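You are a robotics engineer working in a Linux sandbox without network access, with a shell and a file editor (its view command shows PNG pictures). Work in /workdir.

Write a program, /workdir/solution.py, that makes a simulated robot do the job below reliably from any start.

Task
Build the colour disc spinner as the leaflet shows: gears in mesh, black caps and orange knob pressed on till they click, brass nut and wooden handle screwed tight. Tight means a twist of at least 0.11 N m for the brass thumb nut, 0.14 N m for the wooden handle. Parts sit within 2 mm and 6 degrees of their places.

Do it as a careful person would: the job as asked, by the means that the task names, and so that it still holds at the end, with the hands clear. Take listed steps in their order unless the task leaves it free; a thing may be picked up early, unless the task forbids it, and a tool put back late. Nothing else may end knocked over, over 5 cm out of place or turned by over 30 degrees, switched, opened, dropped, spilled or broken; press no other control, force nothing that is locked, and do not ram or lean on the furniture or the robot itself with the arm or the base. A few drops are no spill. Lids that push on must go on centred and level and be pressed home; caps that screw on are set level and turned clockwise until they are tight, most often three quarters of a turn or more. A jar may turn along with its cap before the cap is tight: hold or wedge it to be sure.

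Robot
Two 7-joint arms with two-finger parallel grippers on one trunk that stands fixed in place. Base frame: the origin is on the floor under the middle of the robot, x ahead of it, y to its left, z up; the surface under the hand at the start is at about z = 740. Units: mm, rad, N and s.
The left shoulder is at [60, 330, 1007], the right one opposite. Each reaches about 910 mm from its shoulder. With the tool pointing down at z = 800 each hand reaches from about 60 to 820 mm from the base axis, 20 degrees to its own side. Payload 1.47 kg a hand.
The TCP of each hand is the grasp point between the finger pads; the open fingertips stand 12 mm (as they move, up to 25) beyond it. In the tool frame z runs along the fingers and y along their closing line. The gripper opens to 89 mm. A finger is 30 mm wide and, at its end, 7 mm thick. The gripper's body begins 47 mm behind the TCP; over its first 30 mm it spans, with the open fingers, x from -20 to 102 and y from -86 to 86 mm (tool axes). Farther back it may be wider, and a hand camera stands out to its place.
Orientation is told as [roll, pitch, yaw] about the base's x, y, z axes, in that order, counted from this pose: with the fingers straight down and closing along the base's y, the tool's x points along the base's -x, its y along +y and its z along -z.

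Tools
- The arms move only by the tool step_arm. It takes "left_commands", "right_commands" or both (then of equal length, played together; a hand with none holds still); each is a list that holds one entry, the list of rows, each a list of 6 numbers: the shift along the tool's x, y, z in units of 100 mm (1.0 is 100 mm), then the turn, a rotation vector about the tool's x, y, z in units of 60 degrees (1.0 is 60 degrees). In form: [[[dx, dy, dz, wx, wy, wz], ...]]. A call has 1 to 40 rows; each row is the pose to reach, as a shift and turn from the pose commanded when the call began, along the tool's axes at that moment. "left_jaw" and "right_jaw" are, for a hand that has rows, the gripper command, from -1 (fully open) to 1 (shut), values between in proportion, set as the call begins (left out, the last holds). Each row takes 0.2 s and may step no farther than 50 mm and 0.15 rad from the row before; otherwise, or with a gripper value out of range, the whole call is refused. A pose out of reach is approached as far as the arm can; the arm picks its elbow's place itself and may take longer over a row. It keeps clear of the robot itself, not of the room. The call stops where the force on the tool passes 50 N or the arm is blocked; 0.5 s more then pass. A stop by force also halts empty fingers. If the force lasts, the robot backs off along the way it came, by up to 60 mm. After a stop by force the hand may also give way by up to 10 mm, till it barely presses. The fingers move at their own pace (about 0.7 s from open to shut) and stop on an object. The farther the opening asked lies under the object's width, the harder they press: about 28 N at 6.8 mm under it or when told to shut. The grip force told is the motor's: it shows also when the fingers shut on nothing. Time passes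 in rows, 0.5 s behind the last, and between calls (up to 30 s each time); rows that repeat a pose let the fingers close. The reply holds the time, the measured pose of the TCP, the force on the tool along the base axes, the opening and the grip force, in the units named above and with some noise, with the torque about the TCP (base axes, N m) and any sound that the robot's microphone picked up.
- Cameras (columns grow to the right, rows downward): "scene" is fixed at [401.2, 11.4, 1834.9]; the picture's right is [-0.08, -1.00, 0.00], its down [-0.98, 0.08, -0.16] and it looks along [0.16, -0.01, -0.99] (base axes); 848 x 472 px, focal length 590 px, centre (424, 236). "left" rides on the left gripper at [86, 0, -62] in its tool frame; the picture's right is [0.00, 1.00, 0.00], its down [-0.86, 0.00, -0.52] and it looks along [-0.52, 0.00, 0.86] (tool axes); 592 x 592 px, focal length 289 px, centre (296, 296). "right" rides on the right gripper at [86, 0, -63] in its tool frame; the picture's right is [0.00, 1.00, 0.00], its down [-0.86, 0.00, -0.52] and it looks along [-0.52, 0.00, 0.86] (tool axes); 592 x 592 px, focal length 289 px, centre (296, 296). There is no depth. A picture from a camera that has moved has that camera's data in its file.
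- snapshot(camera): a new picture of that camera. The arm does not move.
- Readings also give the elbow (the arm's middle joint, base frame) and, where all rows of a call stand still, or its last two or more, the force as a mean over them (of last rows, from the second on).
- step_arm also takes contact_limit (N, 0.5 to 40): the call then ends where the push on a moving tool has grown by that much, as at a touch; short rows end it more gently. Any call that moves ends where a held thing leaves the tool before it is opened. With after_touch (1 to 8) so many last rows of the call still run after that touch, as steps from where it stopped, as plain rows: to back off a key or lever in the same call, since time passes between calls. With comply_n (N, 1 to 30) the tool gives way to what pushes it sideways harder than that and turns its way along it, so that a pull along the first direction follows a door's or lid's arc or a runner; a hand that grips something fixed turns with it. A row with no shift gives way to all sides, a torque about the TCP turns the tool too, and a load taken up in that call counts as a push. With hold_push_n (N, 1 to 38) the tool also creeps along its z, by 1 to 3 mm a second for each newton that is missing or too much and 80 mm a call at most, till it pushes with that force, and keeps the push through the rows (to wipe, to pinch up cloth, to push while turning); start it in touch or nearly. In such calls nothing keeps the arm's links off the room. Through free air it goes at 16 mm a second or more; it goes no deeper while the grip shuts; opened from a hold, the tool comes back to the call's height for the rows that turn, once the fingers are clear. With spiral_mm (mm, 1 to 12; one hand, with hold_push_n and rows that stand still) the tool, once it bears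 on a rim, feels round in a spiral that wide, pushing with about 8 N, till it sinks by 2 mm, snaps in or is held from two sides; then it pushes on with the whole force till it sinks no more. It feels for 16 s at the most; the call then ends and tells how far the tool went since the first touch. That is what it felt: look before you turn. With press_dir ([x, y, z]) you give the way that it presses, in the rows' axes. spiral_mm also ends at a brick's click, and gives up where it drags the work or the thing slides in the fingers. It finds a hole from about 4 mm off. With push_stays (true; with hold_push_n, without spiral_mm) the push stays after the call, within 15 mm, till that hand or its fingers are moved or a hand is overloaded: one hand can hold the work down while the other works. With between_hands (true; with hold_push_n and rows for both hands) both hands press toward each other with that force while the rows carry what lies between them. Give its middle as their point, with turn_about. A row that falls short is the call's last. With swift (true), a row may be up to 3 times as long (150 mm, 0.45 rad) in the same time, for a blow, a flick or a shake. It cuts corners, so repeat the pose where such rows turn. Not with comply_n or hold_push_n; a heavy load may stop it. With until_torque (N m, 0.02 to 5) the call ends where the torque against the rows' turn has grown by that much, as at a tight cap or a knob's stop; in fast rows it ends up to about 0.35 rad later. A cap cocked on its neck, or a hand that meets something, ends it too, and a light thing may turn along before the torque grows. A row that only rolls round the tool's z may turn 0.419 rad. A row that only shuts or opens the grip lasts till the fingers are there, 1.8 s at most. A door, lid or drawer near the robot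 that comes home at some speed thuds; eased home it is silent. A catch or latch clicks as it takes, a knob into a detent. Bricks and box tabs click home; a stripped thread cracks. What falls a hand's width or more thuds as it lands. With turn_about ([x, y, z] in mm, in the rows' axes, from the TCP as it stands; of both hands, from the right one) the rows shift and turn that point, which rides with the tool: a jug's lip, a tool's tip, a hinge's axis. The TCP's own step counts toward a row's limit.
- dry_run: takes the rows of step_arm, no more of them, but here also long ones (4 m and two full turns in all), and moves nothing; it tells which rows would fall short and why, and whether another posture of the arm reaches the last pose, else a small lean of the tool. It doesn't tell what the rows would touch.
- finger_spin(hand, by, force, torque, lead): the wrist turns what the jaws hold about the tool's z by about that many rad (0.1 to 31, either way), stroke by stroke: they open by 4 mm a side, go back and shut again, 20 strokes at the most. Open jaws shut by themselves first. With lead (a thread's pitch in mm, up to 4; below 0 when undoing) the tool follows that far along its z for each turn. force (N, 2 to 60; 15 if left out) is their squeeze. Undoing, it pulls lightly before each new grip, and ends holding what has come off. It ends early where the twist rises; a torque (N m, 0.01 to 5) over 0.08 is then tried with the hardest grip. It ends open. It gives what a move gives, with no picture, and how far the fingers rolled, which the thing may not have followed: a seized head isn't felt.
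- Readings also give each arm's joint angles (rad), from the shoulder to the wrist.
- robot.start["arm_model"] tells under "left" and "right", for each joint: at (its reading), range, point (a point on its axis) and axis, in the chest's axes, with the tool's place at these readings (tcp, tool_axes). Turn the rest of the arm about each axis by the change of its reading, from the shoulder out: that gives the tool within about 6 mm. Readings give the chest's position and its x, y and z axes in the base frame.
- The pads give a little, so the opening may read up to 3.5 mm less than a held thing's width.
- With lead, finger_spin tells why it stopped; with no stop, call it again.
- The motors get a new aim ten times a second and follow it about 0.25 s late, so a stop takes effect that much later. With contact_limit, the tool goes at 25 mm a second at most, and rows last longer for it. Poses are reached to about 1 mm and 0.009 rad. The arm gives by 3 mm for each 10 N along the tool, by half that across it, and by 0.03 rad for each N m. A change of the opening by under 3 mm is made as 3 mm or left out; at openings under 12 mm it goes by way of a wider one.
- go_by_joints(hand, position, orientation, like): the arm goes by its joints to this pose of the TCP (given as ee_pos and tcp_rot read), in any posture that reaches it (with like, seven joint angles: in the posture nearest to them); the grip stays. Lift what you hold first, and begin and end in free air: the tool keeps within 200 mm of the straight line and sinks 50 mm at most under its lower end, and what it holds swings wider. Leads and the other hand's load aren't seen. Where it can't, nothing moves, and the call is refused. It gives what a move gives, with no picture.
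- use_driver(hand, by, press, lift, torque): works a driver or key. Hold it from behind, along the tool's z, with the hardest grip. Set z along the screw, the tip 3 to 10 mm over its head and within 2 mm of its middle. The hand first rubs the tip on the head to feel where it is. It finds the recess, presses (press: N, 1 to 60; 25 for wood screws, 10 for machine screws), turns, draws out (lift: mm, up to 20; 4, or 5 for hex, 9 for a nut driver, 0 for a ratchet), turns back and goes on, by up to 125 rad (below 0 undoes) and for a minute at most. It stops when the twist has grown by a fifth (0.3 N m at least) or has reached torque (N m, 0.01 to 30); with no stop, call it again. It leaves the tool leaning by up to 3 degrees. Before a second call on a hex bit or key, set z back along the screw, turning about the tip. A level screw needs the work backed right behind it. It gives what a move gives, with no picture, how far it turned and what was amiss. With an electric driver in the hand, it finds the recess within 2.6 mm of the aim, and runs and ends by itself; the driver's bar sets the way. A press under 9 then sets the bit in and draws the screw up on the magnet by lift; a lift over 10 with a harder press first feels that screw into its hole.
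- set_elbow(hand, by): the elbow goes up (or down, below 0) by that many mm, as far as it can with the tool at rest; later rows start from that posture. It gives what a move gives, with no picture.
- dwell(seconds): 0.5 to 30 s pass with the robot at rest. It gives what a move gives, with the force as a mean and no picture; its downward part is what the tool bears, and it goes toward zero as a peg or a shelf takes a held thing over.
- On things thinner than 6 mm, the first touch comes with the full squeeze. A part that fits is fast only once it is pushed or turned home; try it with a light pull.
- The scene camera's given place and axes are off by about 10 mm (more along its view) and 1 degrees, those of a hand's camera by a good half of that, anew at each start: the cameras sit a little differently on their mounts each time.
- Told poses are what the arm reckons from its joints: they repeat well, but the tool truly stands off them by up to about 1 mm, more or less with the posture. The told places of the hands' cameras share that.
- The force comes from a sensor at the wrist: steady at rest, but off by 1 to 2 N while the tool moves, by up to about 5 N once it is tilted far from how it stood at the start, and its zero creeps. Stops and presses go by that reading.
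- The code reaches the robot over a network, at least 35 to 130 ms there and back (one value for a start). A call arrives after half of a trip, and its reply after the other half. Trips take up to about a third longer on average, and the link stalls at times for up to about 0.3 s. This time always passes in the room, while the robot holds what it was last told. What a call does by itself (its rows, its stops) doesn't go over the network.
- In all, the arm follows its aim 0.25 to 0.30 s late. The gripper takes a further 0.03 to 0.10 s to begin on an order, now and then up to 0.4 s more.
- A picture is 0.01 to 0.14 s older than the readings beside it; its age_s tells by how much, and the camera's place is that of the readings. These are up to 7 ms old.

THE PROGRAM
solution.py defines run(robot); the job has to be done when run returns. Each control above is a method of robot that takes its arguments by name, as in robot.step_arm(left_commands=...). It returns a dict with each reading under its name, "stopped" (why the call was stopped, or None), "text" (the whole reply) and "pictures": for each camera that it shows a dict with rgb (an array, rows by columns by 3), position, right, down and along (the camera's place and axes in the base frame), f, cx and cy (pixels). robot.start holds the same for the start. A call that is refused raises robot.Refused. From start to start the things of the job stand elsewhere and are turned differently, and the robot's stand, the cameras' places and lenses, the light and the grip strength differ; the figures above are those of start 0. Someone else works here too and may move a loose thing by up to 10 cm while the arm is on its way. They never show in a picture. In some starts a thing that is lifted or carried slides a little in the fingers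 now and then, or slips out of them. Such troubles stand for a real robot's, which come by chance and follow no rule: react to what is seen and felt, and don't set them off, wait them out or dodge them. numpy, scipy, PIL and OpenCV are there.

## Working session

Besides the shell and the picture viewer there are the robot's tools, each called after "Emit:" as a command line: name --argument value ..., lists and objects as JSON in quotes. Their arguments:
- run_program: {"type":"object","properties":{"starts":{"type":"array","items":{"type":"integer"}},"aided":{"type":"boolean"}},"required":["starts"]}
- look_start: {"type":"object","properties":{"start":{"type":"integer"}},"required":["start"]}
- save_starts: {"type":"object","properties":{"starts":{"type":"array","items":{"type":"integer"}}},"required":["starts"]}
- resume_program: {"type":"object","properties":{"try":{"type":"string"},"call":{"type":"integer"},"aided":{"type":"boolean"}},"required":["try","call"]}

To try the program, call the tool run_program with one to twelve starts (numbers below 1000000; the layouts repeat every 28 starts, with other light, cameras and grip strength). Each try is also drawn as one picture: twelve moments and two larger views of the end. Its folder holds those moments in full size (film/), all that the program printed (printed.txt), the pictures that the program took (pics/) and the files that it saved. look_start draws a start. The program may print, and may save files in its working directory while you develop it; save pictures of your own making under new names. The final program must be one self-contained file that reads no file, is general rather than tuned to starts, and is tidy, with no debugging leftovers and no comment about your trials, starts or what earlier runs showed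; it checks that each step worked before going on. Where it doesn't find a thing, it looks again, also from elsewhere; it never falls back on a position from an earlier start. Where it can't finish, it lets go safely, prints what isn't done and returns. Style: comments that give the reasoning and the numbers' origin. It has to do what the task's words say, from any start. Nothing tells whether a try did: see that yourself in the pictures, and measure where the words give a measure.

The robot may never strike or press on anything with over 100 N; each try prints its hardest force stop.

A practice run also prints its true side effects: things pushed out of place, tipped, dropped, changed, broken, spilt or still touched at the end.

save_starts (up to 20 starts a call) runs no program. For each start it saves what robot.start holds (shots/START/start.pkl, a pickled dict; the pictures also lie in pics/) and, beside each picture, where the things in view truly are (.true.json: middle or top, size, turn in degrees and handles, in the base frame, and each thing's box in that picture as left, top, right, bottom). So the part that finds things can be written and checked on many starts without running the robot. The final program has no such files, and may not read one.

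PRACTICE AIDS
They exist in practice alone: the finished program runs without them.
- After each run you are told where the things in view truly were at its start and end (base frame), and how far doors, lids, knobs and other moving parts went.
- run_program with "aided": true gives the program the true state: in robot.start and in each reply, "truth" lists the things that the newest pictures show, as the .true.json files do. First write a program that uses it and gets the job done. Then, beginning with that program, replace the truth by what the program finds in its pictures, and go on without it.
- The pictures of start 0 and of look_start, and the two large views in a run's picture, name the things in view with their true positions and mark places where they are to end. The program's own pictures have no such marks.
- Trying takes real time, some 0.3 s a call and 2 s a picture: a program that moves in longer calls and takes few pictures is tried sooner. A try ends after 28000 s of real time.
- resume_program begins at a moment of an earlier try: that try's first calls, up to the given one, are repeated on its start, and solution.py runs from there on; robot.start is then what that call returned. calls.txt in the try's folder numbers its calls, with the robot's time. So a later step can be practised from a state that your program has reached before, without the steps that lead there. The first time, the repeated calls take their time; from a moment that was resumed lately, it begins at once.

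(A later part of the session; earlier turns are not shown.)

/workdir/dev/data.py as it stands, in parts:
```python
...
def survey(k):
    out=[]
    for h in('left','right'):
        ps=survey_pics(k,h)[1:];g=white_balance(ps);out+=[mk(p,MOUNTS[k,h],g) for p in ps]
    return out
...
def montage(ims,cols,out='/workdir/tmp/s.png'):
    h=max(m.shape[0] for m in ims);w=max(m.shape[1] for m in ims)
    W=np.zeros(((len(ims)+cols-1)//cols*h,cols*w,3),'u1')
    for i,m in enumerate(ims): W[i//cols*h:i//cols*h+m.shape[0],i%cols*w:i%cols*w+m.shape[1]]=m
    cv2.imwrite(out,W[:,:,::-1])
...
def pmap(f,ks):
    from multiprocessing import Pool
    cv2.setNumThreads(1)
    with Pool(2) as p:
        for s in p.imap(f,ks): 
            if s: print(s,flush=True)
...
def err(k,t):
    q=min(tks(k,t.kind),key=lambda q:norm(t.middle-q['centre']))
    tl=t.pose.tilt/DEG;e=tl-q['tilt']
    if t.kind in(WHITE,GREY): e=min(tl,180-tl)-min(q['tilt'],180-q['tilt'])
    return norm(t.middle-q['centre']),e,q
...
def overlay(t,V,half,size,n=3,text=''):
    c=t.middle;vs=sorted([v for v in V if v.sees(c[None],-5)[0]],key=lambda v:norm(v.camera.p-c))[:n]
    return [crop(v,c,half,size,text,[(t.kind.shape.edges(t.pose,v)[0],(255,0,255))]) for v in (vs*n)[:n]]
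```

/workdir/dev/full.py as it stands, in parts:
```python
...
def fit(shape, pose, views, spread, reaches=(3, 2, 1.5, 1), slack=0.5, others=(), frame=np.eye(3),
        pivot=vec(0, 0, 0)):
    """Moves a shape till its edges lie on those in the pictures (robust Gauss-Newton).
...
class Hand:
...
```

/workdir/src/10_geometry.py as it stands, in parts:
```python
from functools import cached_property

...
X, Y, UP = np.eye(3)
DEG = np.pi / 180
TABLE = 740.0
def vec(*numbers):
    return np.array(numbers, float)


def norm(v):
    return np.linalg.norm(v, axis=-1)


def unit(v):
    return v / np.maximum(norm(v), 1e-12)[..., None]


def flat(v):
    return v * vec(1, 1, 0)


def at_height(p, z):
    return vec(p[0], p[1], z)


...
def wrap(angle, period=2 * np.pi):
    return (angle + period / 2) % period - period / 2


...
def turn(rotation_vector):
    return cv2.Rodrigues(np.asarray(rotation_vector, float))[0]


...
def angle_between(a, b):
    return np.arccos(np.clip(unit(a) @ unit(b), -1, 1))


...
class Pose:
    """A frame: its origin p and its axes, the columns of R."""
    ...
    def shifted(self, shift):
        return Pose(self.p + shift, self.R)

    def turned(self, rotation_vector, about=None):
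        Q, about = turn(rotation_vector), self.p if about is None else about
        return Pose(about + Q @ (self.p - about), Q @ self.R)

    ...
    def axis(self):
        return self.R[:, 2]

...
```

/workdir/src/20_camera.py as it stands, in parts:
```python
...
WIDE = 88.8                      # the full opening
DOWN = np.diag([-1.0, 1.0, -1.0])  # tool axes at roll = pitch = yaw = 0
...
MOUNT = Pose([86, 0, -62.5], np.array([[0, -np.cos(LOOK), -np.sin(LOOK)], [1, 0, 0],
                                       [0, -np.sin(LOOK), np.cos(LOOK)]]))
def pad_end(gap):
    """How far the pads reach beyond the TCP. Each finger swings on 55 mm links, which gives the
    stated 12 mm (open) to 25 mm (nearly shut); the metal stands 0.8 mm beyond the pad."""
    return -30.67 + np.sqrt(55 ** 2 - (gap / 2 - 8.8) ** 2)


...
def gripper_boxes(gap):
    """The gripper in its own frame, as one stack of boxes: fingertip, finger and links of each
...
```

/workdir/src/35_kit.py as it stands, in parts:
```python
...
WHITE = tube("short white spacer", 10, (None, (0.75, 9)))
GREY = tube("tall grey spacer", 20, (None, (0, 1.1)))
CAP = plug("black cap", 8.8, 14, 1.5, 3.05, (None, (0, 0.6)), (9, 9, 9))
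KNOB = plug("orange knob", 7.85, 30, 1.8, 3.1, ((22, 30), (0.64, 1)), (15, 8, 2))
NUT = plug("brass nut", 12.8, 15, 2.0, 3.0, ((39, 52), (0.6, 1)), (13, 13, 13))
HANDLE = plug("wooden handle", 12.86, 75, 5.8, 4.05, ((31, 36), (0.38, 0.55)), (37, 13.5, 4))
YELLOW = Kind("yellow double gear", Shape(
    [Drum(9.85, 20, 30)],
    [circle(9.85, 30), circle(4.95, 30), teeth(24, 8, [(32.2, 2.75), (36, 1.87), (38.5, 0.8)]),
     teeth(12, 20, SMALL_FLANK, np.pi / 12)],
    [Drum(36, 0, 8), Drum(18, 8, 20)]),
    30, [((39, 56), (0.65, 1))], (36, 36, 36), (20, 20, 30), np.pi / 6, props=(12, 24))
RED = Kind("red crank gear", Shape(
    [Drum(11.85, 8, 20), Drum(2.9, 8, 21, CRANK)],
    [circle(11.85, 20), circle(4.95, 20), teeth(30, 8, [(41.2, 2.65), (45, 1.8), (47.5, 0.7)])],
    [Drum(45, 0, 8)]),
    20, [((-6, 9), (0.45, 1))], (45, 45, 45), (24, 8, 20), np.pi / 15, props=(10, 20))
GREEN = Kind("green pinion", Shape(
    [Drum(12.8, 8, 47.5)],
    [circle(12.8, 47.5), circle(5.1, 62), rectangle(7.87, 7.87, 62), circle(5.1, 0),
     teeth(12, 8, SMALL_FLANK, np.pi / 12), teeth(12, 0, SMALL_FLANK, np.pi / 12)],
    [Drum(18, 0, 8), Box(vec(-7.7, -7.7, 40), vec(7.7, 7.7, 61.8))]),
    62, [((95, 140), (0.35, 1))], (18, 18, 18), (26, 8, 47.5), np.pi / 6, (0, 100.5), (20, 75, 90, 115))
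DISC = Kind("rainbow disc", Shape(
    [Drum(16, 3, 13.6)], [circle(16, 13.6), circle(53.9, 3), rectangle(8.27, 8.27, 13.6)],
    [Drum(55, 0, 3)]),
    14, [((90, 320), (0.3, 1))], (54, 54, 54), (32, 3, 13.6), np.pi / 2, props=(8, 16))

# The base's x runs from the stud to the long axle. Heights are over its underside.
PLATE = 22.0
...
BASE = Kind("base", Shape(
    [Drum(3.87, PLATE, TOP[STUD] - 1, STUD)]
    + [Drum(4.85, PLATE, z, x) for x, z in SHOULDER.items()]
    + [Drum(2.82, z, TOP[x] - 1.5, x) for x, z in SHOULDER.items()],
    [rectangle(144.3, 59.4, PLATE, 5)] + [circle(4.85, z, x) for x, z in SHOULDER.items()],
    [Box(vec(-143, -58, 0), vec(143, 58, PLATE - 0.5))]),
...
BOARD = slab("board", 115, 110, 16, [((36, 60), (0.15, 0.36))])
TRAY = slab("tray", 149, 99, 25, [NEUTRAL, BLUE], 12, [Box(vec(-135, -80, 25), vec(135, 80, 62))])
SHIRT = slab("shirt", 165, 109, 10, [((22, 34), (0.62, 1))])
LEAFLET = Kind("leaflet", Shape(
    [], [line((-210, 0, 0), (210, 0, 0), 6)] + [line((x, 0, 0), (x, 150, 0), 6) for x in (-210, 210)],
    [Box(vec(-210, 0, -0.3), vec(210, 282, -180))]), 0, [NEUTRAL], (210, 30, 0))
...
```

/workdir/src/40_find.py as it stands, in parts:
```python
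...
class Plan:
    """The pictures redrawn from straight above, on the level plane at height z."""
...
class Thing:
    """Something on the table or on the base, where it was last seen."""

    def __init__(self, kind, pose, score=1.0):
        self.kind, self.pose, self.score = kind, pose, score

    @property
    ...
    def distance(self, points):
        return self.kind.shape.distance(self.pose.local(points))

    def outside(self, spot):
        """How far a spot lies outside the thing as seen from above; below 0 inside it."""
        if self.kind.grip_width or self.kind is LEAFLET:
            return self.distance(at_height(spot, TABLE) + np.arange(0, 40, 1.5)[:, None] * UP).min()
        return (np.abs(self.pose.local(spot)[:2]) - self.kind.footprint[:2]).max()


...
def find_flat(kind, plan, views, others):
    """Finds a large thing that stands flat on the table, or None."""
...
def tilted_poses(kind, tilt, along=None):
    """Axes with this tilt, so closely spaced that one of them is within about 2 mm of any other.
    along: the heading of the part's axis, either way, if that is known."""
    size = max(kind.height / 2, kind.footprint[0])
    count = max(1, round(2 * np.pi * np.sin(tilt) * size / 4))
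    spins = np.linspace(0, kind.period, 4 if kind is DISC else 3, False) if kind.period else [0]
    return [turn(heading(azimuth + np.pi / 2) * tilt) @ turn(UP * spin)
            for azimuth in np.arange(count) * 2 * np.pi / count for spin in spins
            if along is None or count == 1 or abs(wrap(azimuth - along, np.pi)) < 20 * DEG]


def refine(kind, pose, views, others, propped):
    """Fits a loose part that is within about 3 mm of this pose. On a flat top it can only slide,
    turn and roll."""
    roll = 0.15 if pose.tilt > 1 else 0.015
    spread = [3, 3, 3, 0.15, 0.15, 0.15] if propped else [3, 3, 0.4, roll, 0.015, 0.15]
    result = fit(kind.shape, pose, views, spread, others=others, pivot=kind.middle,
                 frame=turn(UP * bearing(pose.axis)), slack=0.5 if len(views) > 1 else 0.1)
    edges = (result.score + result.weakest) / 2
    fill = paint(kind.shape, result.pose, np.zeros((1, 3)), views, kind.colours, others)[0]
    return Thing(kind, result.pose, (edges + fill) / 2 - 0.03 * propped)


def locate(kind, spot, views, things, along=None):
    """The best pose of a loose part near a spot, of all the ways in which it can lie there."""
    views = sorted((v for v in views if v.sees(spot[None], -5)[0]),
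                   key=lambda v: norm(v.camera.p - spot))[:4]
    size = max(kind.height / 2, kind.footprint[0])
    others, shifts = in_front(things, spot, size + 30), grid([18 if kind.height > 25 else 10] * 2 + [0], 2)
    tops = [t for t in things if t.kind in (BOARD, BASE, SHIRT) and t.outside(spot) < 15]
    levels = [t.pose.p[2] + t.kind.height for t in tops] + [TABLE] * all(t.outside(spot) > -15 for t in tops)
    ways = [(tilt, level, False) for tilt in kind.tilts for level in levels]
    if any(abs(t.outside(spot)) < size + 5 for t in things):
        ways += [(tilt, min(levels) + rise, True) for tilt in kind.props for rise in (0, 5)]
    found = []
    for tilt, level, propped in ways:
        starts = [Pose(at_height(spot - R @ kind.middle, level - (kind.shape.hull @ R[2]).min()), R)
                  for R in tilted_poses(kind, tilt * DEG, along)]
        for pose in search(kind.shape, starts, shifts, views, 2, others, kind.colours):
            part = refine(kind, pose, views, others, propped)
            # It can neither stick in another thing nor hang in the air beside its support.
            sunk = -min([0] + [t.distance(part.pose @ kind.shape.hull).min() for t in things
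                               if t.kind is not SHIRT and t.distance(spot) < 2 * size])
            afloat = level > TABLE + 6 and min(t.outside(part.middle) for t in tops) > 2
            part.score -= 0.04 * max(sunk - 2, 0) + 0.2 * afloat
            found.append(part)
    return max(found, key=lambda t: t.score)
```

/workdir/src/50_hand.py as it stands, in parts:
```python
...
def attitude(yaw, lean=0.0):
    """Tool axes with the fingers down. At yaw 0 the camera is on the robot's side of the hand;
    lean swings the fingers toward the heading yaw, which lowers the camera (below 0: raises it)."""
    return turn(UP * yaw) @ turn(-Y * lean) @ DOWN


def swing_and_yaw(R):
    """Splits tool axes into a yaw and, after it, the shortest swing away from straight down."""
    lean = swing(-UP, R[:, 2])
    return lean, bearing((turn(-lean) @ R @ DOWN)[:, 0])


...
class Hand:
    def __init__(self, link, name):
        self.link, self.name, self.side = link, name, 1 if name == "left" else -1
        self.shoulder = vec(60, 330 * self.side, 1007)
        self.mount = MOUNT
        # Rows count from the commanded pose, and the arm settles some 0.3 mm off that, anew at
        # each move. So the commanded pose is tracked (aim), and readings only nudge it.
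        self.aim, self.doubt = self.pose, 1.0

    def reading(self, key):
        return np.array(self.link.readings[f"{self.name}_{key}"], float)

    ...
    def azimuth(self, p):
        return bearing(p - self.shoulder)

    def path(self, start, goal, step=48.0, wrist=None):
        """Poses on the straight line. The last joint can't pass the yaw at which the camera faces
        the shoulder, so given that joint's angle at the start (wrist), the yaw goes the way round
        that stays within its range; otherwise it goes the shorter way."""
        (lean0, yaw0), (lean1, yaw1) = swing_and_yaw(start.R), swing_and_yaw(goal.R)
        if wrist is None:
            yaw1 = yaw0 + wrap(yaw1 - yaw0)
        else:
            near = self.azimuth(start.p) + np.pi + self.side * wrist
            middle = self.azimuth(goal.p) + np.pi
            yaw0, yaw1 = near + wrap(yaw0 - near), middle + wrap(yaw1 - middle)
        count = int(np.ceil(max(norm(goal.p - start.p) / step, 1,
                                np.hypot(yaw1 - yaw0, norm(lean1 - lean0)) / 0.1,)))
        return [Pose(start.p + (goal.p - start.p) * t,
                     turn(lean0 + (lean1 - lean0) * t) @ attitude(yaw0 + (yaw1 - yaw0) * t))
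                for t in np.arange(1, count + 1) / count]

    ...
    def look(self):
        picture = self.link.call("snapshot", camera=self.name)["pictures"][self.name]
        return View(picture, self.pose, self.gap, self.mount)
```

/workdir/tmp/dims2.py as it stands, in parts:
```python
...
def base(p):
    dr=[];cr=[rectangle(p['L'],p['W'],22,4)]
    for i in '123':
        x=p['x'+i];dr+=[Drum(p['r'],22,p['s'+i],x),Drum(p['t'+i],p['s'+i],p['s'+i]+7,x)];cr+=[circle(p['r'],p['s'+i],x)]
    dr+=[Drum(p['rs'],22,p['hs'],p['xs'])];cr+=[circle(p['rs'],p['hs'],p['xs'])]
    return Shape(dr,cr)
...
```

```bash
cd /workdir; python - <<'EOF'
f=open('src/40_find.py').read()
f=f.replace('''    def __init__(self, kind, pose, score=1.0):
        self.kind, self.pose, self.score = kind, pose, score
''','''    def __init__(self, kind, pose, score=1.0, propped=False):
        self.kind, self.pose, self.score, self.propped = kind, pose, score, propped
        self.mounted = False
''')
f=f.replace("[TABLE] * all(t.outside(spot) > -15 for t in tops)","[TABLE] * all(\n        t.kind is SHIRT or t.outside(spot) > -15 for t in tops)")
f=f.replace('''    result = fit(kind.shape, pose, views, spread, others=others, pivot=kind.middle,
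''','''    zoom = 280 / min(norm(v.camera.p - pose.p) for v in views)      # pixels a mm
    result = fit(kind.shape, pose, views, spread, (3 * zoom, 2 * zoom, 2, 1.5, 1), others=others, pivot=kind.middle,
''')
f=f.replace("(edges + fill) / 2 - 0.03 * propped)","(edges + fill) / 2 - 0.03 * propped, propped)")
f=f.replace('''    size = max(kind.height / 2, kind.footprint[0])
    others, shifts''','''    if not views:
        return Thing(kind, Pose(spot), 0.0)
    size = max(kind.height / 2, kind.footprint[0])
    others, shifts''')
f+='''

FOUND = 0.42                     # parts score from 0.45 up, look-alikes under 0.4


def find_parts(kinds, views, things, middle, spans):
    """Seeks loose parts of these kinds in an area, leaving out what is already known."""
    plan, found = Plan(views, at_height(middle, TABLE + 18), spans, 2), []
    for kind in dict.fromkeys(kinds):
        known, tried = things + found, []
        spots = [(spot, yaw) for spot, yaw in plan.spots(kind, 60)
                 if all(t.outside(spot) > 1 for t in known if t.kind not in (BOARD, SHIRT, BASE))]
        for spot, yaw in spots[:8]:
            part = locate(kind, spot, views, known, yaw if kind is HANDLE else None)
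            twins = [t for t in tried if norm(t.middle - part.middle) < 12]
            if all(t.score < part.score for t in twins):
                tried = [t for t in tried if t not in twins] + [part]
            if sum(t.score > FOUND + 0.1 for t in tried) >= kinds.count(kind):
                break
        tried.sort(key=lambda t: -t.score)
        found += [t for t in tried[:kinds.count(kind)] if t.score > FOUND]
    return found


def find_furniture(views):
    """The base and the other large things on the table, as far as the pictures show them."""
    high, low = (Plan(views, vec(600, 0, TABLE + z), (400, 840), 4) for z in (20, 2))
    things = []
    for kind in (BASE, BOARD, BOARD, TRAY, LEAFLET, SHIRT):
        thing = find_flat(kind, low if kind in (LEAFLET, SHIRT) else high, views, things)
        if thing and thing.score > (0.15 if kind is SHIRT else 0.3):    # the shirt's edges are soft
            things.append(thing)
    return things
'''
open('src/40_find.py','w').write(f)
s=open('src/35_kit.py').read()
s=s.replace("# The base's x runs","# In the order in which they are sought: a large part can hold a patch that passes for a small one.\nKIT = [RED, DISC, YELLOW, GREEN, HANDLE, KNOB, NUT, CAP, CAP, GREY, WHITE, WHITE]\n\n# The base's x runs")
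open('src/35_kit.py','w').write(s)
s=open('src/50_hand.py').read()
s=s.replace("        self.mount = MOUNT\n","        self.mount, self.gains = MOUNT, 1.0\n")
s=s.replace("self.gap, self.mount)","self.gap, self.mount, self.gains)")
s=s.replace('''    def path(self''','''    def stretch(self, pose):
        """How far the wrist is from the shoulder at this pose; upper arm and forearm make 649 mm.
        The wrist's middle lies 247 mm behind the TCP and 76 mm off the tool's axis."""
        d = pose.p - 247 * pose.axis - self.shoulder
        along = d @ pose.axis
        return np.hypot(along, norm(d - along * pose.axis) - 76)

    def roll(self, pose):
        """The size of the last joint's angle at this pose, give or take 20 degrees for the elbow's
        place. Its range ends at 175 degrees, where the camera faces the shoulder."""
        return abs(wrap(swing_and_yaw(pose.R)[1] - self.azimuth(pose.p) - np.pi))

    def reaches(self, pose):
        return self.stretch(pose) < 638 and self.roll(pose) < 155 * DEG

    def path(self''')
open('src/50_hand.py','w').write(s)
EOF
cat > src/55_room.py <<'EOF'


# ---------------------------------------------------------------------------------------------
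# Keeping clear of things
# ---------------------------------------------------------------------------------------------

def skin(low, high, spacing):
    """Points all over a box's faces."""
    ticks = [np.linspace(a, b, int(np.ceil((b - a) / spacing)) + 1) for a, b in zip(low, high)]
    points = np.stack(np.meshgrid(*ticks), -1).reshape(-1, 3)
    return points[((points == low) | (points == high)).any(1)]


@cache
def hand_cloud(gap):
    """Patches of points on the gripper, its camera and the wrist, in the tool frame."""
    boxes = gripper_boxes(gap)
    cloud = [skin(low, high, 4 if high[2] > -10 else 7 if low[2] > -60 else 12)
             for low, high in zip(boxes.low, boxes.high)]
    return cloud + [skin(vec(38, -25, -115), vec(106, 25, -47), 10),
                    skin(vec(-48, -48, -300), vec(48, 48, -160), 16)]


def part_cloud(kind, grip):
    """The same for a part that is held at the pose grip in the tool frame."""
    if kind is BASE:
        return [grip @ skin(vec(x, -60, 0), vec(x + 58, 60, PLATE), 10) for x in range(-145, 145, 58)]
    return [grip @ kind.shape.hull]


def clearance(pose, cloud, things, enough=20.0):
    """The least distance from a cloud at this pose to the table and these things, if it is under
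    enough."""
    patches = [pose @ points for points in cloud]
    low, high = np.array([p.min(0) for p in patches]), np.array([p.max(0) for p in patches])
    least = min(enough, low[:, 2].min() - TABLE)
    for thing in things:
        for i in np.flatnonzero(thing.distance((low + high) / 2) - norm(high - low) / 2 < least):
            least = min(least, thing.distance(patches[i]).min())
    return least


def near(things, spot, reach=330):
    return [t for t in things if t.distance(spot) < reach]


def route(hand, goal, cloud, things):
    """A path through free air: straight if that is clear, else up, over and down, as low as may
    be, and drawing back from the leaflet to turn. None if there is none."""
    start, wrist = hand.aim, hand.reading("joint angles")[6]
    margin = min(clearance(p, cloud, things, 13) for p in (start, goal)) - 1
    level = max(start.p[2], goal.p[2])
    backs = [(0 * X, 0 * X), (flat(goal.p - start.p), 0 * X)]
    backs += [(-a * X, -b * X) for a, b in ((70, 0), (0, 70), (70, 70), (150, 0), (0, 150), (150, 150))]
    for rise, (first, last) in [(None, backs[0])] + [(r, b) for r in (0, 25, 55, 100) for b in backs]:
        up, over = (p if rise is None else Pose(at_height(p.p, level + rise), p.R) for p in (start, goal))
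        stops = [start, up, up.shifted(first), over.shifted(last), over, goal]
        legs = [(a, b, wrist if i == 2 else None) for i, (a, b) in enumerate(zip(stops, stops[1:]))
                if i == 2 or norm(a.p - b.p) > 1]
        fine = [p for a, b, w in legs for p in hand.path(a, b, 15, w)]
        if (all(hand.stretch(p) < max(640, hand.stretch(start) + 1) for p in fine)
                and all(clearance(p, cloud, near(things, p.p), margin) >= margin for p in fine)):
            return [p for a, b, w in legs for p in hand.path(a, b, 48, w)]
    return None
EOF
cat > src/60_grasp.py <<'EOF'


# ---------------------------------------------------------------------------------------------
# Choosing how to take a part
# ---------------------------------------------------------------------------------------------

STEEPEST = -70 * DEG             # at a lean beyond this the gripper's body nears the table


class Hold:
    """How a part sits between the pads, and what can be done with it so.
    grip: the part's pose in the tool frame. lean: the hand's lean to set it down at; None if it
    can go straight onto the base. cost: 10 for each time it is still to be set down, and less
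    than that for a poor hold."""

    def __init__(self, grip, width, lean, cost):
        self.grip, self.width, self.lean, self.cost = grip, width, lean, cost


def set_down(kind, grip, width, slant):
    """The lean at which to set down a part whose top points slant away from the tool's back,
    toward the camera, and how often it is then to be set down in all. None if no lean will do."""
    topples = np.arctan2(kind.footprint[1], kind.height / 2)        # the tilt at which it falls over
    lying = kind.tilts[1] * DEG if len(kind.tilts) > 1 else np.nan
    for tilt, times in ((0, 1), (lying, 2), (-lying, 2), (np.pi, 3)):
        lean = np.clip(wrap(tilt - slant), STEEPEST, 35 * DEG)
        # Let go within 0.4 of that tilt, it rocks onto its face and stays.
        if abs(wrap(tilt - slant - lean)) < 0.4 * (np.pi / 2 - topples if times == 2 else topples):
            up = attitude(0, lean)[2]
            if (fingertips(width) @ up).min() > (grip @ kind.shape.hull @ up).min() + 1:
                return lean, times
    return None


def fingertips(gap):
    return np.array([(x, s * (gap / 2 + y), pad_end(gap) + 0.8)
                     for x in (-16, 0, 16) for y in (0, 7.5) for s in (1, -1)])


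def on_pad(points, width):
    """How far points lie within the pad's outline, whose corners are cut off."""
    x, depth = np.abs(points[..., 0]), pad_end(width) - points[..., 2]
    return np.minimum(np.minimum(15 - x, depth), (depth + 12 - x) / np.sqrt(2))


PAD_PLACES = [(x, depth) for x in (0, -4, 4, -8, 8, -11, 11) for depth in (2.5, 3.5, 5, 6.5, 8, 10, 12)]


@cache
def side_holds(kind, degrees):
    """Holds on a part's round side, with its axis at this slant in the plane of the pads."""
    slant, width, holds = degrees * DEG, kind.grip_width, []
    R = turn(-Y * slant) @ DOWN
    length = min(kind.grip_to - kind.grip_from, 24)
    for middle in {kind.grip_to - length / 2, (kind.grip_from + kind.grip_to) / 2}:
        for x, depth in PAD_PLACES:
            grip = Pose(vec(x, 0, pad_end(width) - depth) - R[:, 2] * middle, R)
            within = on_pad(grip @ (np.arange(kind.grip_from + 0.5, kind.grip_to)[:, None] * UP), width)
            contact = np.clip(within / 4, 0, 1).sum()       # mm of line; its outer 4 mm count less
            if contact < 3 or within.max() < 2.4:
                continue
            cost = 20 / min(contact, 20) + abs(x) / 10
            # A part that is screwed on has to lie on the tool's axis.
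            if (degrees == 0 and middle - depth - 0.8 > kind.grip_from + 0.5
                    and abs(x) <= (0 if kind in (HANDLE, NUT) else 8)):
                holds.append(Hold(grip, width, None, cost + abs(x) / 4 - middle / 30))
            elif way := set_down(kind, grip, width, slant):
                holds.append(Hold(grip, width, way[0], cost + 10 * way[1] + 8 * abs(wrap(
                    slant + way[0], np.pi / 2))))
    return holds


def end_holds(kind, lean):
    """Holds on a lying part's two ends."""
    R, holds = turn(-X * np.pi / 2), []
    for x, depth in PAD_PLACES:
        middle = vec(x, 0, pad_end(kind.height) - depth)
        within, up = on_pad(middle, kind.height), attitude(0, lean)[2]
        if within > 1 and (fingertips(kind.height) @ up).min() > middle @ up - kind.grip_width / 2 + 1:
            holds.append(Hold(Pose(middle - R @ kind.middle, R), kind.height, lean, 22 + 6 / min(within, 6)))
    return holds


def ways_to_take(part):
    """(tool pose, hold) for all the ways in which the hand could come at a part from above."""
    kind, poses = part.kind, [part.pose]
    if kind in (WHITE, GREY):                               # either end may go first
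        poses.append(part.pose.turned(np.pi * part.pose.R[:, 0], part.middle))
    for pose in poses:
        standing = abs(pose.axis[2]) > 0.9
        level = unit(np.cross(pose.axis, X if standing else UP))
        spins = range(0, 360, 15) if standing else [s + r for s in (0, 180) for r in range(-30, 31, 15)]
        for spin in spins:
            closing = turn(pose.axis * spin * DEG) @ level
            frame = Pose(pose.p, np.c_[np.cross(closing, pose.axis), closing, pose.axis])
            for degrees in range(-175, 181, 5):
                R = frame.R @ DOWN @ turn(Y * degrees * DEG)
                if R[2, 2] < -np.cos(41 * DEG) and not (standing and degrees % 10):
                    yield from ((Pose(frame.p - R @ h.grip.p, R), h) for h in side_holds(kind, degrees))
    if not kind.period and abs(part.pose.axis[2]) < 0.75:
        for pose in (part.pose, part.pose.turned(np.pi * part.pose.R[:, 0], part.middle)):
            down = unit(pose.axis[2] * pose.axis - UP)
            for lean in np.arange(-45, 31, 15) * DEG:
                R = np.c_[np.cross(pose.axis, down), pose.axis, down] @ turn(Y * -lean)
                yield from ((Pose(pose.p - R @ h.grip.p, R), h) for h in end_holds(kind, lean))


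def retreat(pose):
    """The way up that runs between the pads."""
    closing = pose.R[:, 1]
    return unit(UP - closing * closing[2])


def choose_grasp(hand, part, things, failed=()):
    """The best (tool pose, hold, opening) to take a part with, or None. failed: tool poses that
    did not work."""
    ways = list(ways_to_take(part))
    close, around = near(things, part.middle, 70), near(things, part.middle)
    tips = np.array([pose @ fingertips(hold.width + 6) for pose, hold in ways])
    free = np.min([tips[..., 2] - TABLE] + [t.distance(tips) for t in close], (0, 2)) > 0.6
    ranked = []
    for pose, hold in (way for way, ok in zip(ways, free) if ok):
        cost = hold.cost + 2 * angle_between(pose.axis, -UP) + 6 * abs(pose.R[2, 1])
        cost += sum(8 for p in failed if np.trace(p.R.T @ pose.R) > 2.85)   # within 22 degrees
        ranked.append((cost, pose, hold))
    best, least = None, np.inf
    for cost, pose, hold in sorted(ranked, key=lambda r: r[0]):
        if cost > least:
            break
        back = retreat(pose)
        if not (hand.reaches(pose) and hand.reaches(pose.shifted(45 * back))
                and clearance(pose, hand_cloud(hold.width + 2), around, 1) > 0.6):
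            continue
        for gap in (min(hold.width + extra, WIDE) for extra in (14, 10, 6)):
            # Heights are well known, so the fingers may come near what is below them.
            room = clearance(pose, hand_cloud(gap), around, 1)
            if room > 0.6:
                room = min(clearance(pose.shifted(d * back), hand_cloud(gap), around, 5)
                           for d in (4.5, 15, 30, 45))
            total = cost + 0.4 * (5 - room) ** 2 + max(hand.roll(pose) - 120 * DEG, 0)
            if room > 1.2 and total < least:
                best, least = (pose, hold, gap), total
    return best
EOF
sed -i 's/from functools import cached_property/from functools import cache, cached_property/' src/10_geometry.py
cat > tmp/e.py <<'EOF'
from data import *
def one(k):
    V=survey(k);t0=time.time();W=find_furniture(V)
    P=find_parts(KIT,V,W,vec(560,0,0),(360,700));s=f'{k:2d} {len(W)} {len(P)}'
    for t in P:
        d,e,q=err(k,t)
        if d>3.5 or abs(e)>8: s+=f' |{t.kind.name[:7]} {t.score:.2f} d{d:.0f} e{e:.0f}/{q["tilt"]}'
    pickle.dump([(t.kind.name,t.pose.p,t.pose.R) for t in W+P],open(f'tmp/all{k}.pkl','wb'))
    return s+f' t={time.time()-t0:.0f}'
pmap(one,range(28))
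EOF
T=575 dev/py tmp/e.py 2>&1 | tail -30
```

```text
 0 6 12 t=29
 1 6 12 t=33
 2 6 12 t=34
 3 6 12 t=26
 4 6 12 t=26
 5 6 12 t=35
 6 6 12 t=25
 7 6 12 t=29
 8 6 12 t=24
 9 6 12 t=37
10 6 12 t=23
11 6 12 t=17
12 6 12 t=26
13 6 12 t=17
14 6 12 t=25
15 6 12 t=18
16 6 12 t=28
17 6 12 t=20
18 6 12 t=21
19 6 12 t=23
20 6 12 t=26
21 6 11 t=27
22 6 12 t=26
23 6 12 t=23
24 6 12 t=23
25 6 12 t=23
26 6 12 t=25
27 6 12 |green p 0.58 d4 e8/92 t=22
```

```bash
cd /workdir; cat >> dev/data.py <<'EOF'
class FakeLink:
    readings={f'{h}_{k}':v for h,s in(('left',1),('right',-1)) for k,v in dict(ee_pos=[330,450*s,1000],tcp_rot=[0,0,2.6*s],finger_gap=88.8).items()}
    readings.update({'left_joint angles':[0]*7,'right_joint angles':[0]*7})
FL,FR=Hand(FakeLink,'left'),Hand(FakeLink,'right')
EOF
cat > tmp/f.py <<'EOF'
from data import *
def one(k):
    W=[t for t in things(f'tmp/all{k}.pkl') if t.kind is not BASE];s=f'{k:2d}';t0=time.time()
    for K in (HANDLE,GREY,WHITE,YELLOW,GREEN,RED,CAP,KNOB,DISC,NUT):
        for t in [t for t in W if t.kind is K]:
            H=FL if t.middle[1]>0 else FR
            g=choose_grasp(H,t,W);tilt=t.pose.tilt/DEG
            need=0 if tilt<30 or (tilt>150 and K in(WHITE,GREY)) else 1 if tilt<150 else 2
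            if g is None: s+=f' |{K.name.split()[-1 if K in (CAP,KNOB,NUT,HANDLE) else 1 if K in(WHITE,GREY) else 0]} t{tilt:.0f} NONE'
            else:
                T,h,gap=g;n=0 if h.lean is None else int(h.cost//10)
                if n!=need or gap<h.width+9 or h.cost%10>5: s+=f' |{K.name.split()[-1 if K in (CAP,KNOB,NUT,HANDLE) else 1 if K in(WHITE,GREY) else 0]} t{tilt:.0f} c{h.cost:.1f} +{gap-h.width:.0f} a{angle_between(T.axis,-UP)/DEG:.0f}'+(' end' if abs(h.grip.axis[1])>.9 else '')
            W.remove(t)
    return s+f' t={time.time()-t0:.0f}'
pmap(one,range(28))
EOF
T=575 dev/py tmp/f.py 2>&1 | tail -30
```

```text
 0 |handle t90 c21.0 +14 a0 |white t0 c14.8 +6 a0 |green t0 c-0.2 +14 a0 |cap t90 c22.7 +10 a0 |cap t90 c16.0 +14 a5 |knob t90 NONE t=4
 1 |green t1 c-0.2 +14 a1 t=4
 2 |yellow t0 c14.8 +14 a10 |green t0 c-0.2 +14 a0 |knob t90 NONE t=3
 3 |green t1 c-0.2 +14 a1 t=3
 4 |handle t90 NONE |white t90 NONE |cap t0 c5.4 +6 a0 t=3
 5 |grey t90 c23.1 +14 a30 |green t0 c-0.2 +14 a0 |cap t180 c32.2 +14 a0 t=3
 6 |handle t90 c12.9 +6 a21 |white t37 c16.2 +10 a8 |green t99 c22.5 +14 a1 |cap t179 c25.2 +14 a9 t=3
 7 |white t0 NONE |green t101 c22.5 +14 a1 |cap t90 NONE |knob t90 NONE t=3
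 8 |grey t90 c21.0 +14 a5 |white t90 c22.9 +10 a0 |green t100 c22.5 +14 a0 |knob t90 c21.0 +14 a0 t=3
 9 |yellow t0 c14.8 +14 a10 |green t1 c-0.2 +14 a1 |nut t90 c23.8 +14 a40 t=3
10 |grey t0 NONE |white t0 NONE |green t0 c-0.2 +14 a0 t=3
11 |green t102 c22.5 +14 a2 |red t0 c13.5 +14 a10 |cap t89 c23.9 +14 a45 end |cap t178 c32.2 +14 a2 t=3
12 |white t90 c16.4 +14 a5 |green t0 c-0.2 +14 a0 |cap t90 c16.0 +14 a5 t=3
13 |white t89 c22.9 +10 a1 |green t1 c-0.2 +14 a1 |knob t90 c22.9 +14 a20 t=3
14 |green t1 c-0.2 +14 a1 t=3
15 |white t0 NONE |green t0 c-0.2 +14 a0 |cap t90 c21.7 +14 a0 |nut t0 c12.9 +14 a0 t=3
16 |yellow t0 c14.8 +14 a10 |green t0 c-0.2 +14 a0 |red t0 c13.5 +14 a10 |cap t90 c22.4 +10 a15 t=3
17 |green t0 c-0.2 +14 a0 |red t0 c13.5 +14 a10 t=3
18 |green t100 c22.5 +14 a0 t=2
19 |white t90 NONE |white t90 c23.3 +10 a15 |green t1 c-0.2 +14 a1 |cap t179 c32.2 +14 a1 t=4
20 |handle t90 c21.0 +14 a0 |grey t90 c13.7 +6 a10 |white t0 c4.3 +6 a0 |green t0 c-0.2 +14 a0 t=3
21 |grey t91 c24.6 +6 a24 |green t0 c-0.2 +14 a0 t=3
22 |white t91 c16.7 +6 a1 |green t0 c-0.2 +14 a0 |red t18 c14.2 +14 a2 t=3
23 |handle t90 c21.0 +10 a0 |white t90 c22.9 +10 a0 |yellow t0 NONE |green t1 c-0.2 +14 a1 |red t0 c14.2 +14 a20 |knob t90 c21.0 +14 a5 t=4
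24 |handle t90 c21.0 +14 a10 |white t90 c19.5 +10 a16 |green t0 c-0.2 +14 a0 t=3
25 |green t101 c22.5 +14 a1 |cap t90 c16.0 +14 a5 |knob t90 c23.5 +6 a0 end t=3
26 |green t0 c-0.2 +14 a0 t=3
27 |white t90 c22.9 +10 a0 |green t100 c22.5 +14 a0 t=3
```

```bash
cd /workdir; cat > tmp/b.py <<'EOF'
from data import *
ims=[]
for k,K in ((4,WHITE),(7,WHITE),(15,WHITE),(19,WHITE),(23,YELLOW),(7,CAP)):
    W=[t for t in things(f'tmp/all{k}.pkl') if t.kind is not BASE];V=survey(k)
    for t in [t for t in W if t.kind is K]:
        H=FL if t.middle[1]>0 else FR
        if choose_grasp(H,t,W) is None:
            print(k,K.name,t.middle,t.pose.axis,'reach',norm(flat(t.middle-H.shoulder)).round(),[(o.kind.name,o.distance(t.pose@K.shape.hull).min().round(1)) for o in near(W,t.middle,110) if o is not t])
            print('   without:',[o.kind.name for o in near(W,t.middle,200) if o is not t and choose_grasp(H,t,[x for x in W if x is not o])])
            ims+=overlay(t,V,90,260,1,str(k))
montage(ims,6)
EOF
dev/py tmp/b.py
```

```text
4 short white spacer [783.14 309.01 749.84] [ 0.94 -0.33 -0.01] reach 723.0 [('board', np.float64(1.3)), ('red crank gear', np.float64(73.2)), ('yellow double gear', np.float64(50.3))]
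   without: ['board']
7 short white spacer [821.08 207.13 744.85] [-0.  0.  1.] reach 771.0 [('board', np.float64(22.5)), ('leaflet', np.float64(5.6)), ('yellow double gear', np.float64(79.7))]
   without: []
15 short white spacer [814.95 364.94 745.08] [-0. -0.  1.] reach 756.0 [('board', np.float64(19.3)), ('shirt', np.float64(75.8)), ('red crank gear', np.float64(46.5))]
   without: []
19 short white spacer [512.12 300.53 749.69] [-0.99 -0.14 -0.  ] reach 453.0 [('board', np.float64(0.3)), ('shirt', np.float64(78.9)), ('tall grey spacer', np.float64(65.0)), ('short white spacer', np.float64(59.7))]
   without: ['board']
23 yellow double gear [812.5  149.02 770.87] [-0. -0.  1.] reach 774.0 [('board', np.float64(0.1)), ('leaflet', np.float64(35.8)), ('red crank gear', np.float64(53.2)), ('tall grey spacer', np.float64(61.9))]
   without: []
7 black cap [ 595.69 -419.53  748.73] [ 0.11 -0.99 -0.  ] reach 543.0 [('board', np.float64(9.7)), ('tray', np.float64(9.2)), ('orange knob', np.float64(68.2)), ('brass nut', np.float64(74.4)), ('black cap', np.float64(93.8))]
   without: ['board', 'tray']
```

View /workdir/tmp/s.png

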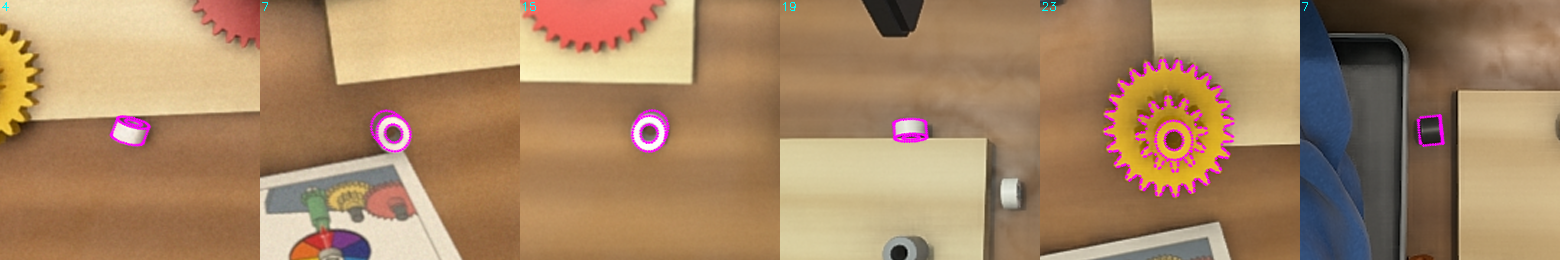

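```bash
cd /workdir; python - <<'EOF'
s=open('src/50_hand.py').read()
a=s.index('    def stretch');b=s.index('    def path(self')
s=s[:a]+'''    def strain(self, pose):
        """How far the wrist is from the shoulder at this pose (the arm gives 649 mm), and how far
        the last joint is turned (it ends at 175 degrees, where the camera faces the shoulder).
        The wrist's middle lies 247 mm behind the TCP and 76 mm off the tool's axis."""
        x, y, z = (pose.p - self.shoulder) @ pose.R
        return np.hypot(z - 247, np.hypot(x, y) - 76), abs(np.arctan2(y, x))

    def reaches(self, pose):
        """The elbow's place shifts the last joint by up to 20 degrees, less with the arm stretched."""
        stretch, roll = self.strain(pose)
        return stretch < 641 and roll < (165 if stretch > 600 else 155) * DEG

'''+s[b:]
open('src/50_hand.py','w').write(s)
s=open('src/55_room.py').read()
s=s.replace("hand.stretch(p) < max(640, hand.stretch(start) + 1)","hand.strain(p)[0] < max(644, hand.strain(start)[0] + 1)")
open('src/55_room.py','w').write(s)
s=open('src/60_grasp.py').read()
s=s.replace("hand.roll(pose) - 120","hand.strain(pose)[1] - 120")
s=s.replace("for x in (0, -4, 4, -8, 8, -11, 11) for depth in (2.5, 3.5, 5, 6.5, 8, 10, 12)]","for x in (0, -4, 4, -8, 8, -11, 11, -13.5, 13.5)\n              for depth in (0.5, 1.5, 2.5, 3.5, 5, 6.5, 8, 10, 12)]")
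s=s.replace(" and not (standing and degrees % 10):",":").replace("if R[2, 2] < -np.cos(41 * DEG)","if R[2, 2] < -np.cos(36 * DEG)")
open('src/60_grasp.py','w').write(s)
s=open('tmp/f.py').read()
s=s.replace("if n!=need or gap<h.width+9 or h.cost%10>5","if (n!=need and K is not GREEN) or gap<h.width+9 or (h.cost%10>5 and h.cost>0)").replace("n=0 if h.lean is None else int(h.cost//10)","n=0 if h.lean is None else int(h.cost//10)")
open('tmp/f.py','w').write(s)
EOF
T=575 dev/py tmp/f.py 2>&1 | grep '|'
```

```text
 0 |handle t90 c21.0 +14 a0 |white t0 c16.5 +10 a5 |cap t90 c22.7 +10 a0 |cap t90 c16.0 +14 a5 |knob t90 NONE t=9
 2 |yellow t0 c13.6 +14 a5 |knob t90 NONE t=8
 4 |handle t90 NONE |white t90 NONE |cap t0 c5.4 +6 a0 t=6
 5 |grey t90 c21.5 +14 a10 |cap t180 c25.5 +14 a5 t=7
 6 |handle t90 c12.7 +6 a21 |white t37 c16.4 +10 a3 |cap t179 c25.2 +14 a9 t=6
 7 |white t0 NONE |cap t90 NONE |knob t90 NONE t=5
 8 |grey t90 c21.0 +14 a0 |white t90 c22.9 +10 a0 t=5
 9 |yellow t0 c13.6 +14 a5 |nut t90 c25.6 +10 a25 t=7
10 |grey t0 NONE |white t0 NONE t=7
11 |red t0 c13.1 +14 a5 |cap t89 c23.9 +14 a45 end |cap t178 c25.9 +6 a7 t=6
12 |white t90 c16.4 +14 a5 |cap t90 c16.0 +14 a5 t=7
13 |white t89 c22.9 +10 a1 t=8
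15 |white t0 c15.6 +14 a15 |cap t90 c21.7 +14 a0 |nut t0 c12.9 +14 a0 t=6
16 |yellow t0 c13.6 +14 a5 |red t0 c13.1 +14 a5 |cap t90 c22.4 +10 a15 t=7
17 |red t0 c13.1 +14 a5 t=7
19 |white t90 c25.8 +6 a0 |white t90 c23.3 +10 a15 |cap t179 c25.9 +14 a6 t=8
20 |handle t90 c21.0 +14 a0 |grey t90 c13.7 +6 a10 |white t0 c4.3 +6 a0 t=6
21 |grey t91 c23.1 +10 a26 t=6
22 |white t91 c18.6 +10 a1 |red t18 c13.8 +14 a3 t=7
23 |handle t90 c21.0 +10 a0 |white t90 c22.9 +10 a0 |yellow t0 c15.6 +14 a20 |red t0 c13.8 +14 a15 t=8
24 |handle t90 c21.0 +14 a10 |white t90 c19.5 +10 a16 t=7
25 |cap t90 c16.0 +14 a5 |knob t90 c26.0 +10 a0 end t=6
27 |white t90 c22.9 +10 a0 t=5
```

```bash
cd /workdir; cat > tmp/b.py <<'EOF'
from data import *
import full
W=[t for t in things(f'tmp/all7.pkl') if t.kind is not BASE]
t=max([t for t in W if t.kind is WHITE],key=lambda t:t.middle[0])
P=t.pose;O=[x for x in W if x is not t]
for tilt in (0,8,14,20):
    t.pose=P.turned(-Y*0+np.cross(UP,-unit(flat(t.middle-FL.shoulder)))*tilt*DEG,t.middle)
    g=choose_grasp(FL,t,O+[Thing(WHITE,P)] if 0 else W)
    print(tilt,g and (swing_and_yaw(g[0].R)[1]/DEG,g[0].axis,g[1].cost,g[2],FL.strain(g[0])))
t.pose=P
L=[x for x in W if x.kind is LEAFLET][0];p0=L.pose
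for d in (2,4,6,9):
    L.pose=p0.shifted(X*d);g=choose_grasp(FL,t,W)
    print('leaflet back',d,g and (swing_and_yaw(g[0].R)[1]/DEG,g[0].axis,g[1].cost,g[2],FL.strain(g[0])))
g=choose_grasp(FL,t,[x for x in W if x is not L]);print(g and (swing_and_yaw(g[0].R)[1]/DEG,g[0].axis,g[1].cost,g[2],FL.strain(g[0])))
print(p0.p,p0@vec(210,0,0),p0@vec(-210,0,0))
EOF
dev/py tmp/b.py
```

```text
0 None
8 None
14 None
20 None
leaflet back 2 (np.float64(-179.9846511327285), array([ 0.58, -0.  , -0.82]), np.float64(17.4272916579624), 34, (np.float64(568.8819017038034), np.float64(0.2488915937576036)))
leaflet back 4 (np.float64(165.00435752135047), array([ 0.56, -0.15, -0.82]), np.float64(17.4272916579624), 34, (np.float64(567.9567995283834), np.float64(0.15943084896746598)))
leaflet back 6 (np.float64(165.00435752135047), array([ 0.56, -0.15, -0.82]), np.float64(17.4272916579624), 34, (np.float64(567.9567995283834), np.float64(0.15943084896746598)))
leaflet back 9 (np.float64(-179.98694866785343), array([ 0.5 , -0.  , -0.86]), np.float64(17.256123669388995), 34, (np.float64(583.3572880829939), np.float64(0.2242900368964677)))
(np.float64(165.00185069531562), array([ 0.25, -0.07, -0.97]), np.float64(15.565577899593118), 34, (np.float64(638.3181218702317), np.float64(0.11424910598197938)))
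[835.96   1.52 740.  ] [ 835.64 -208.48  740.  ] [836.28 211.52 740.  ]
```

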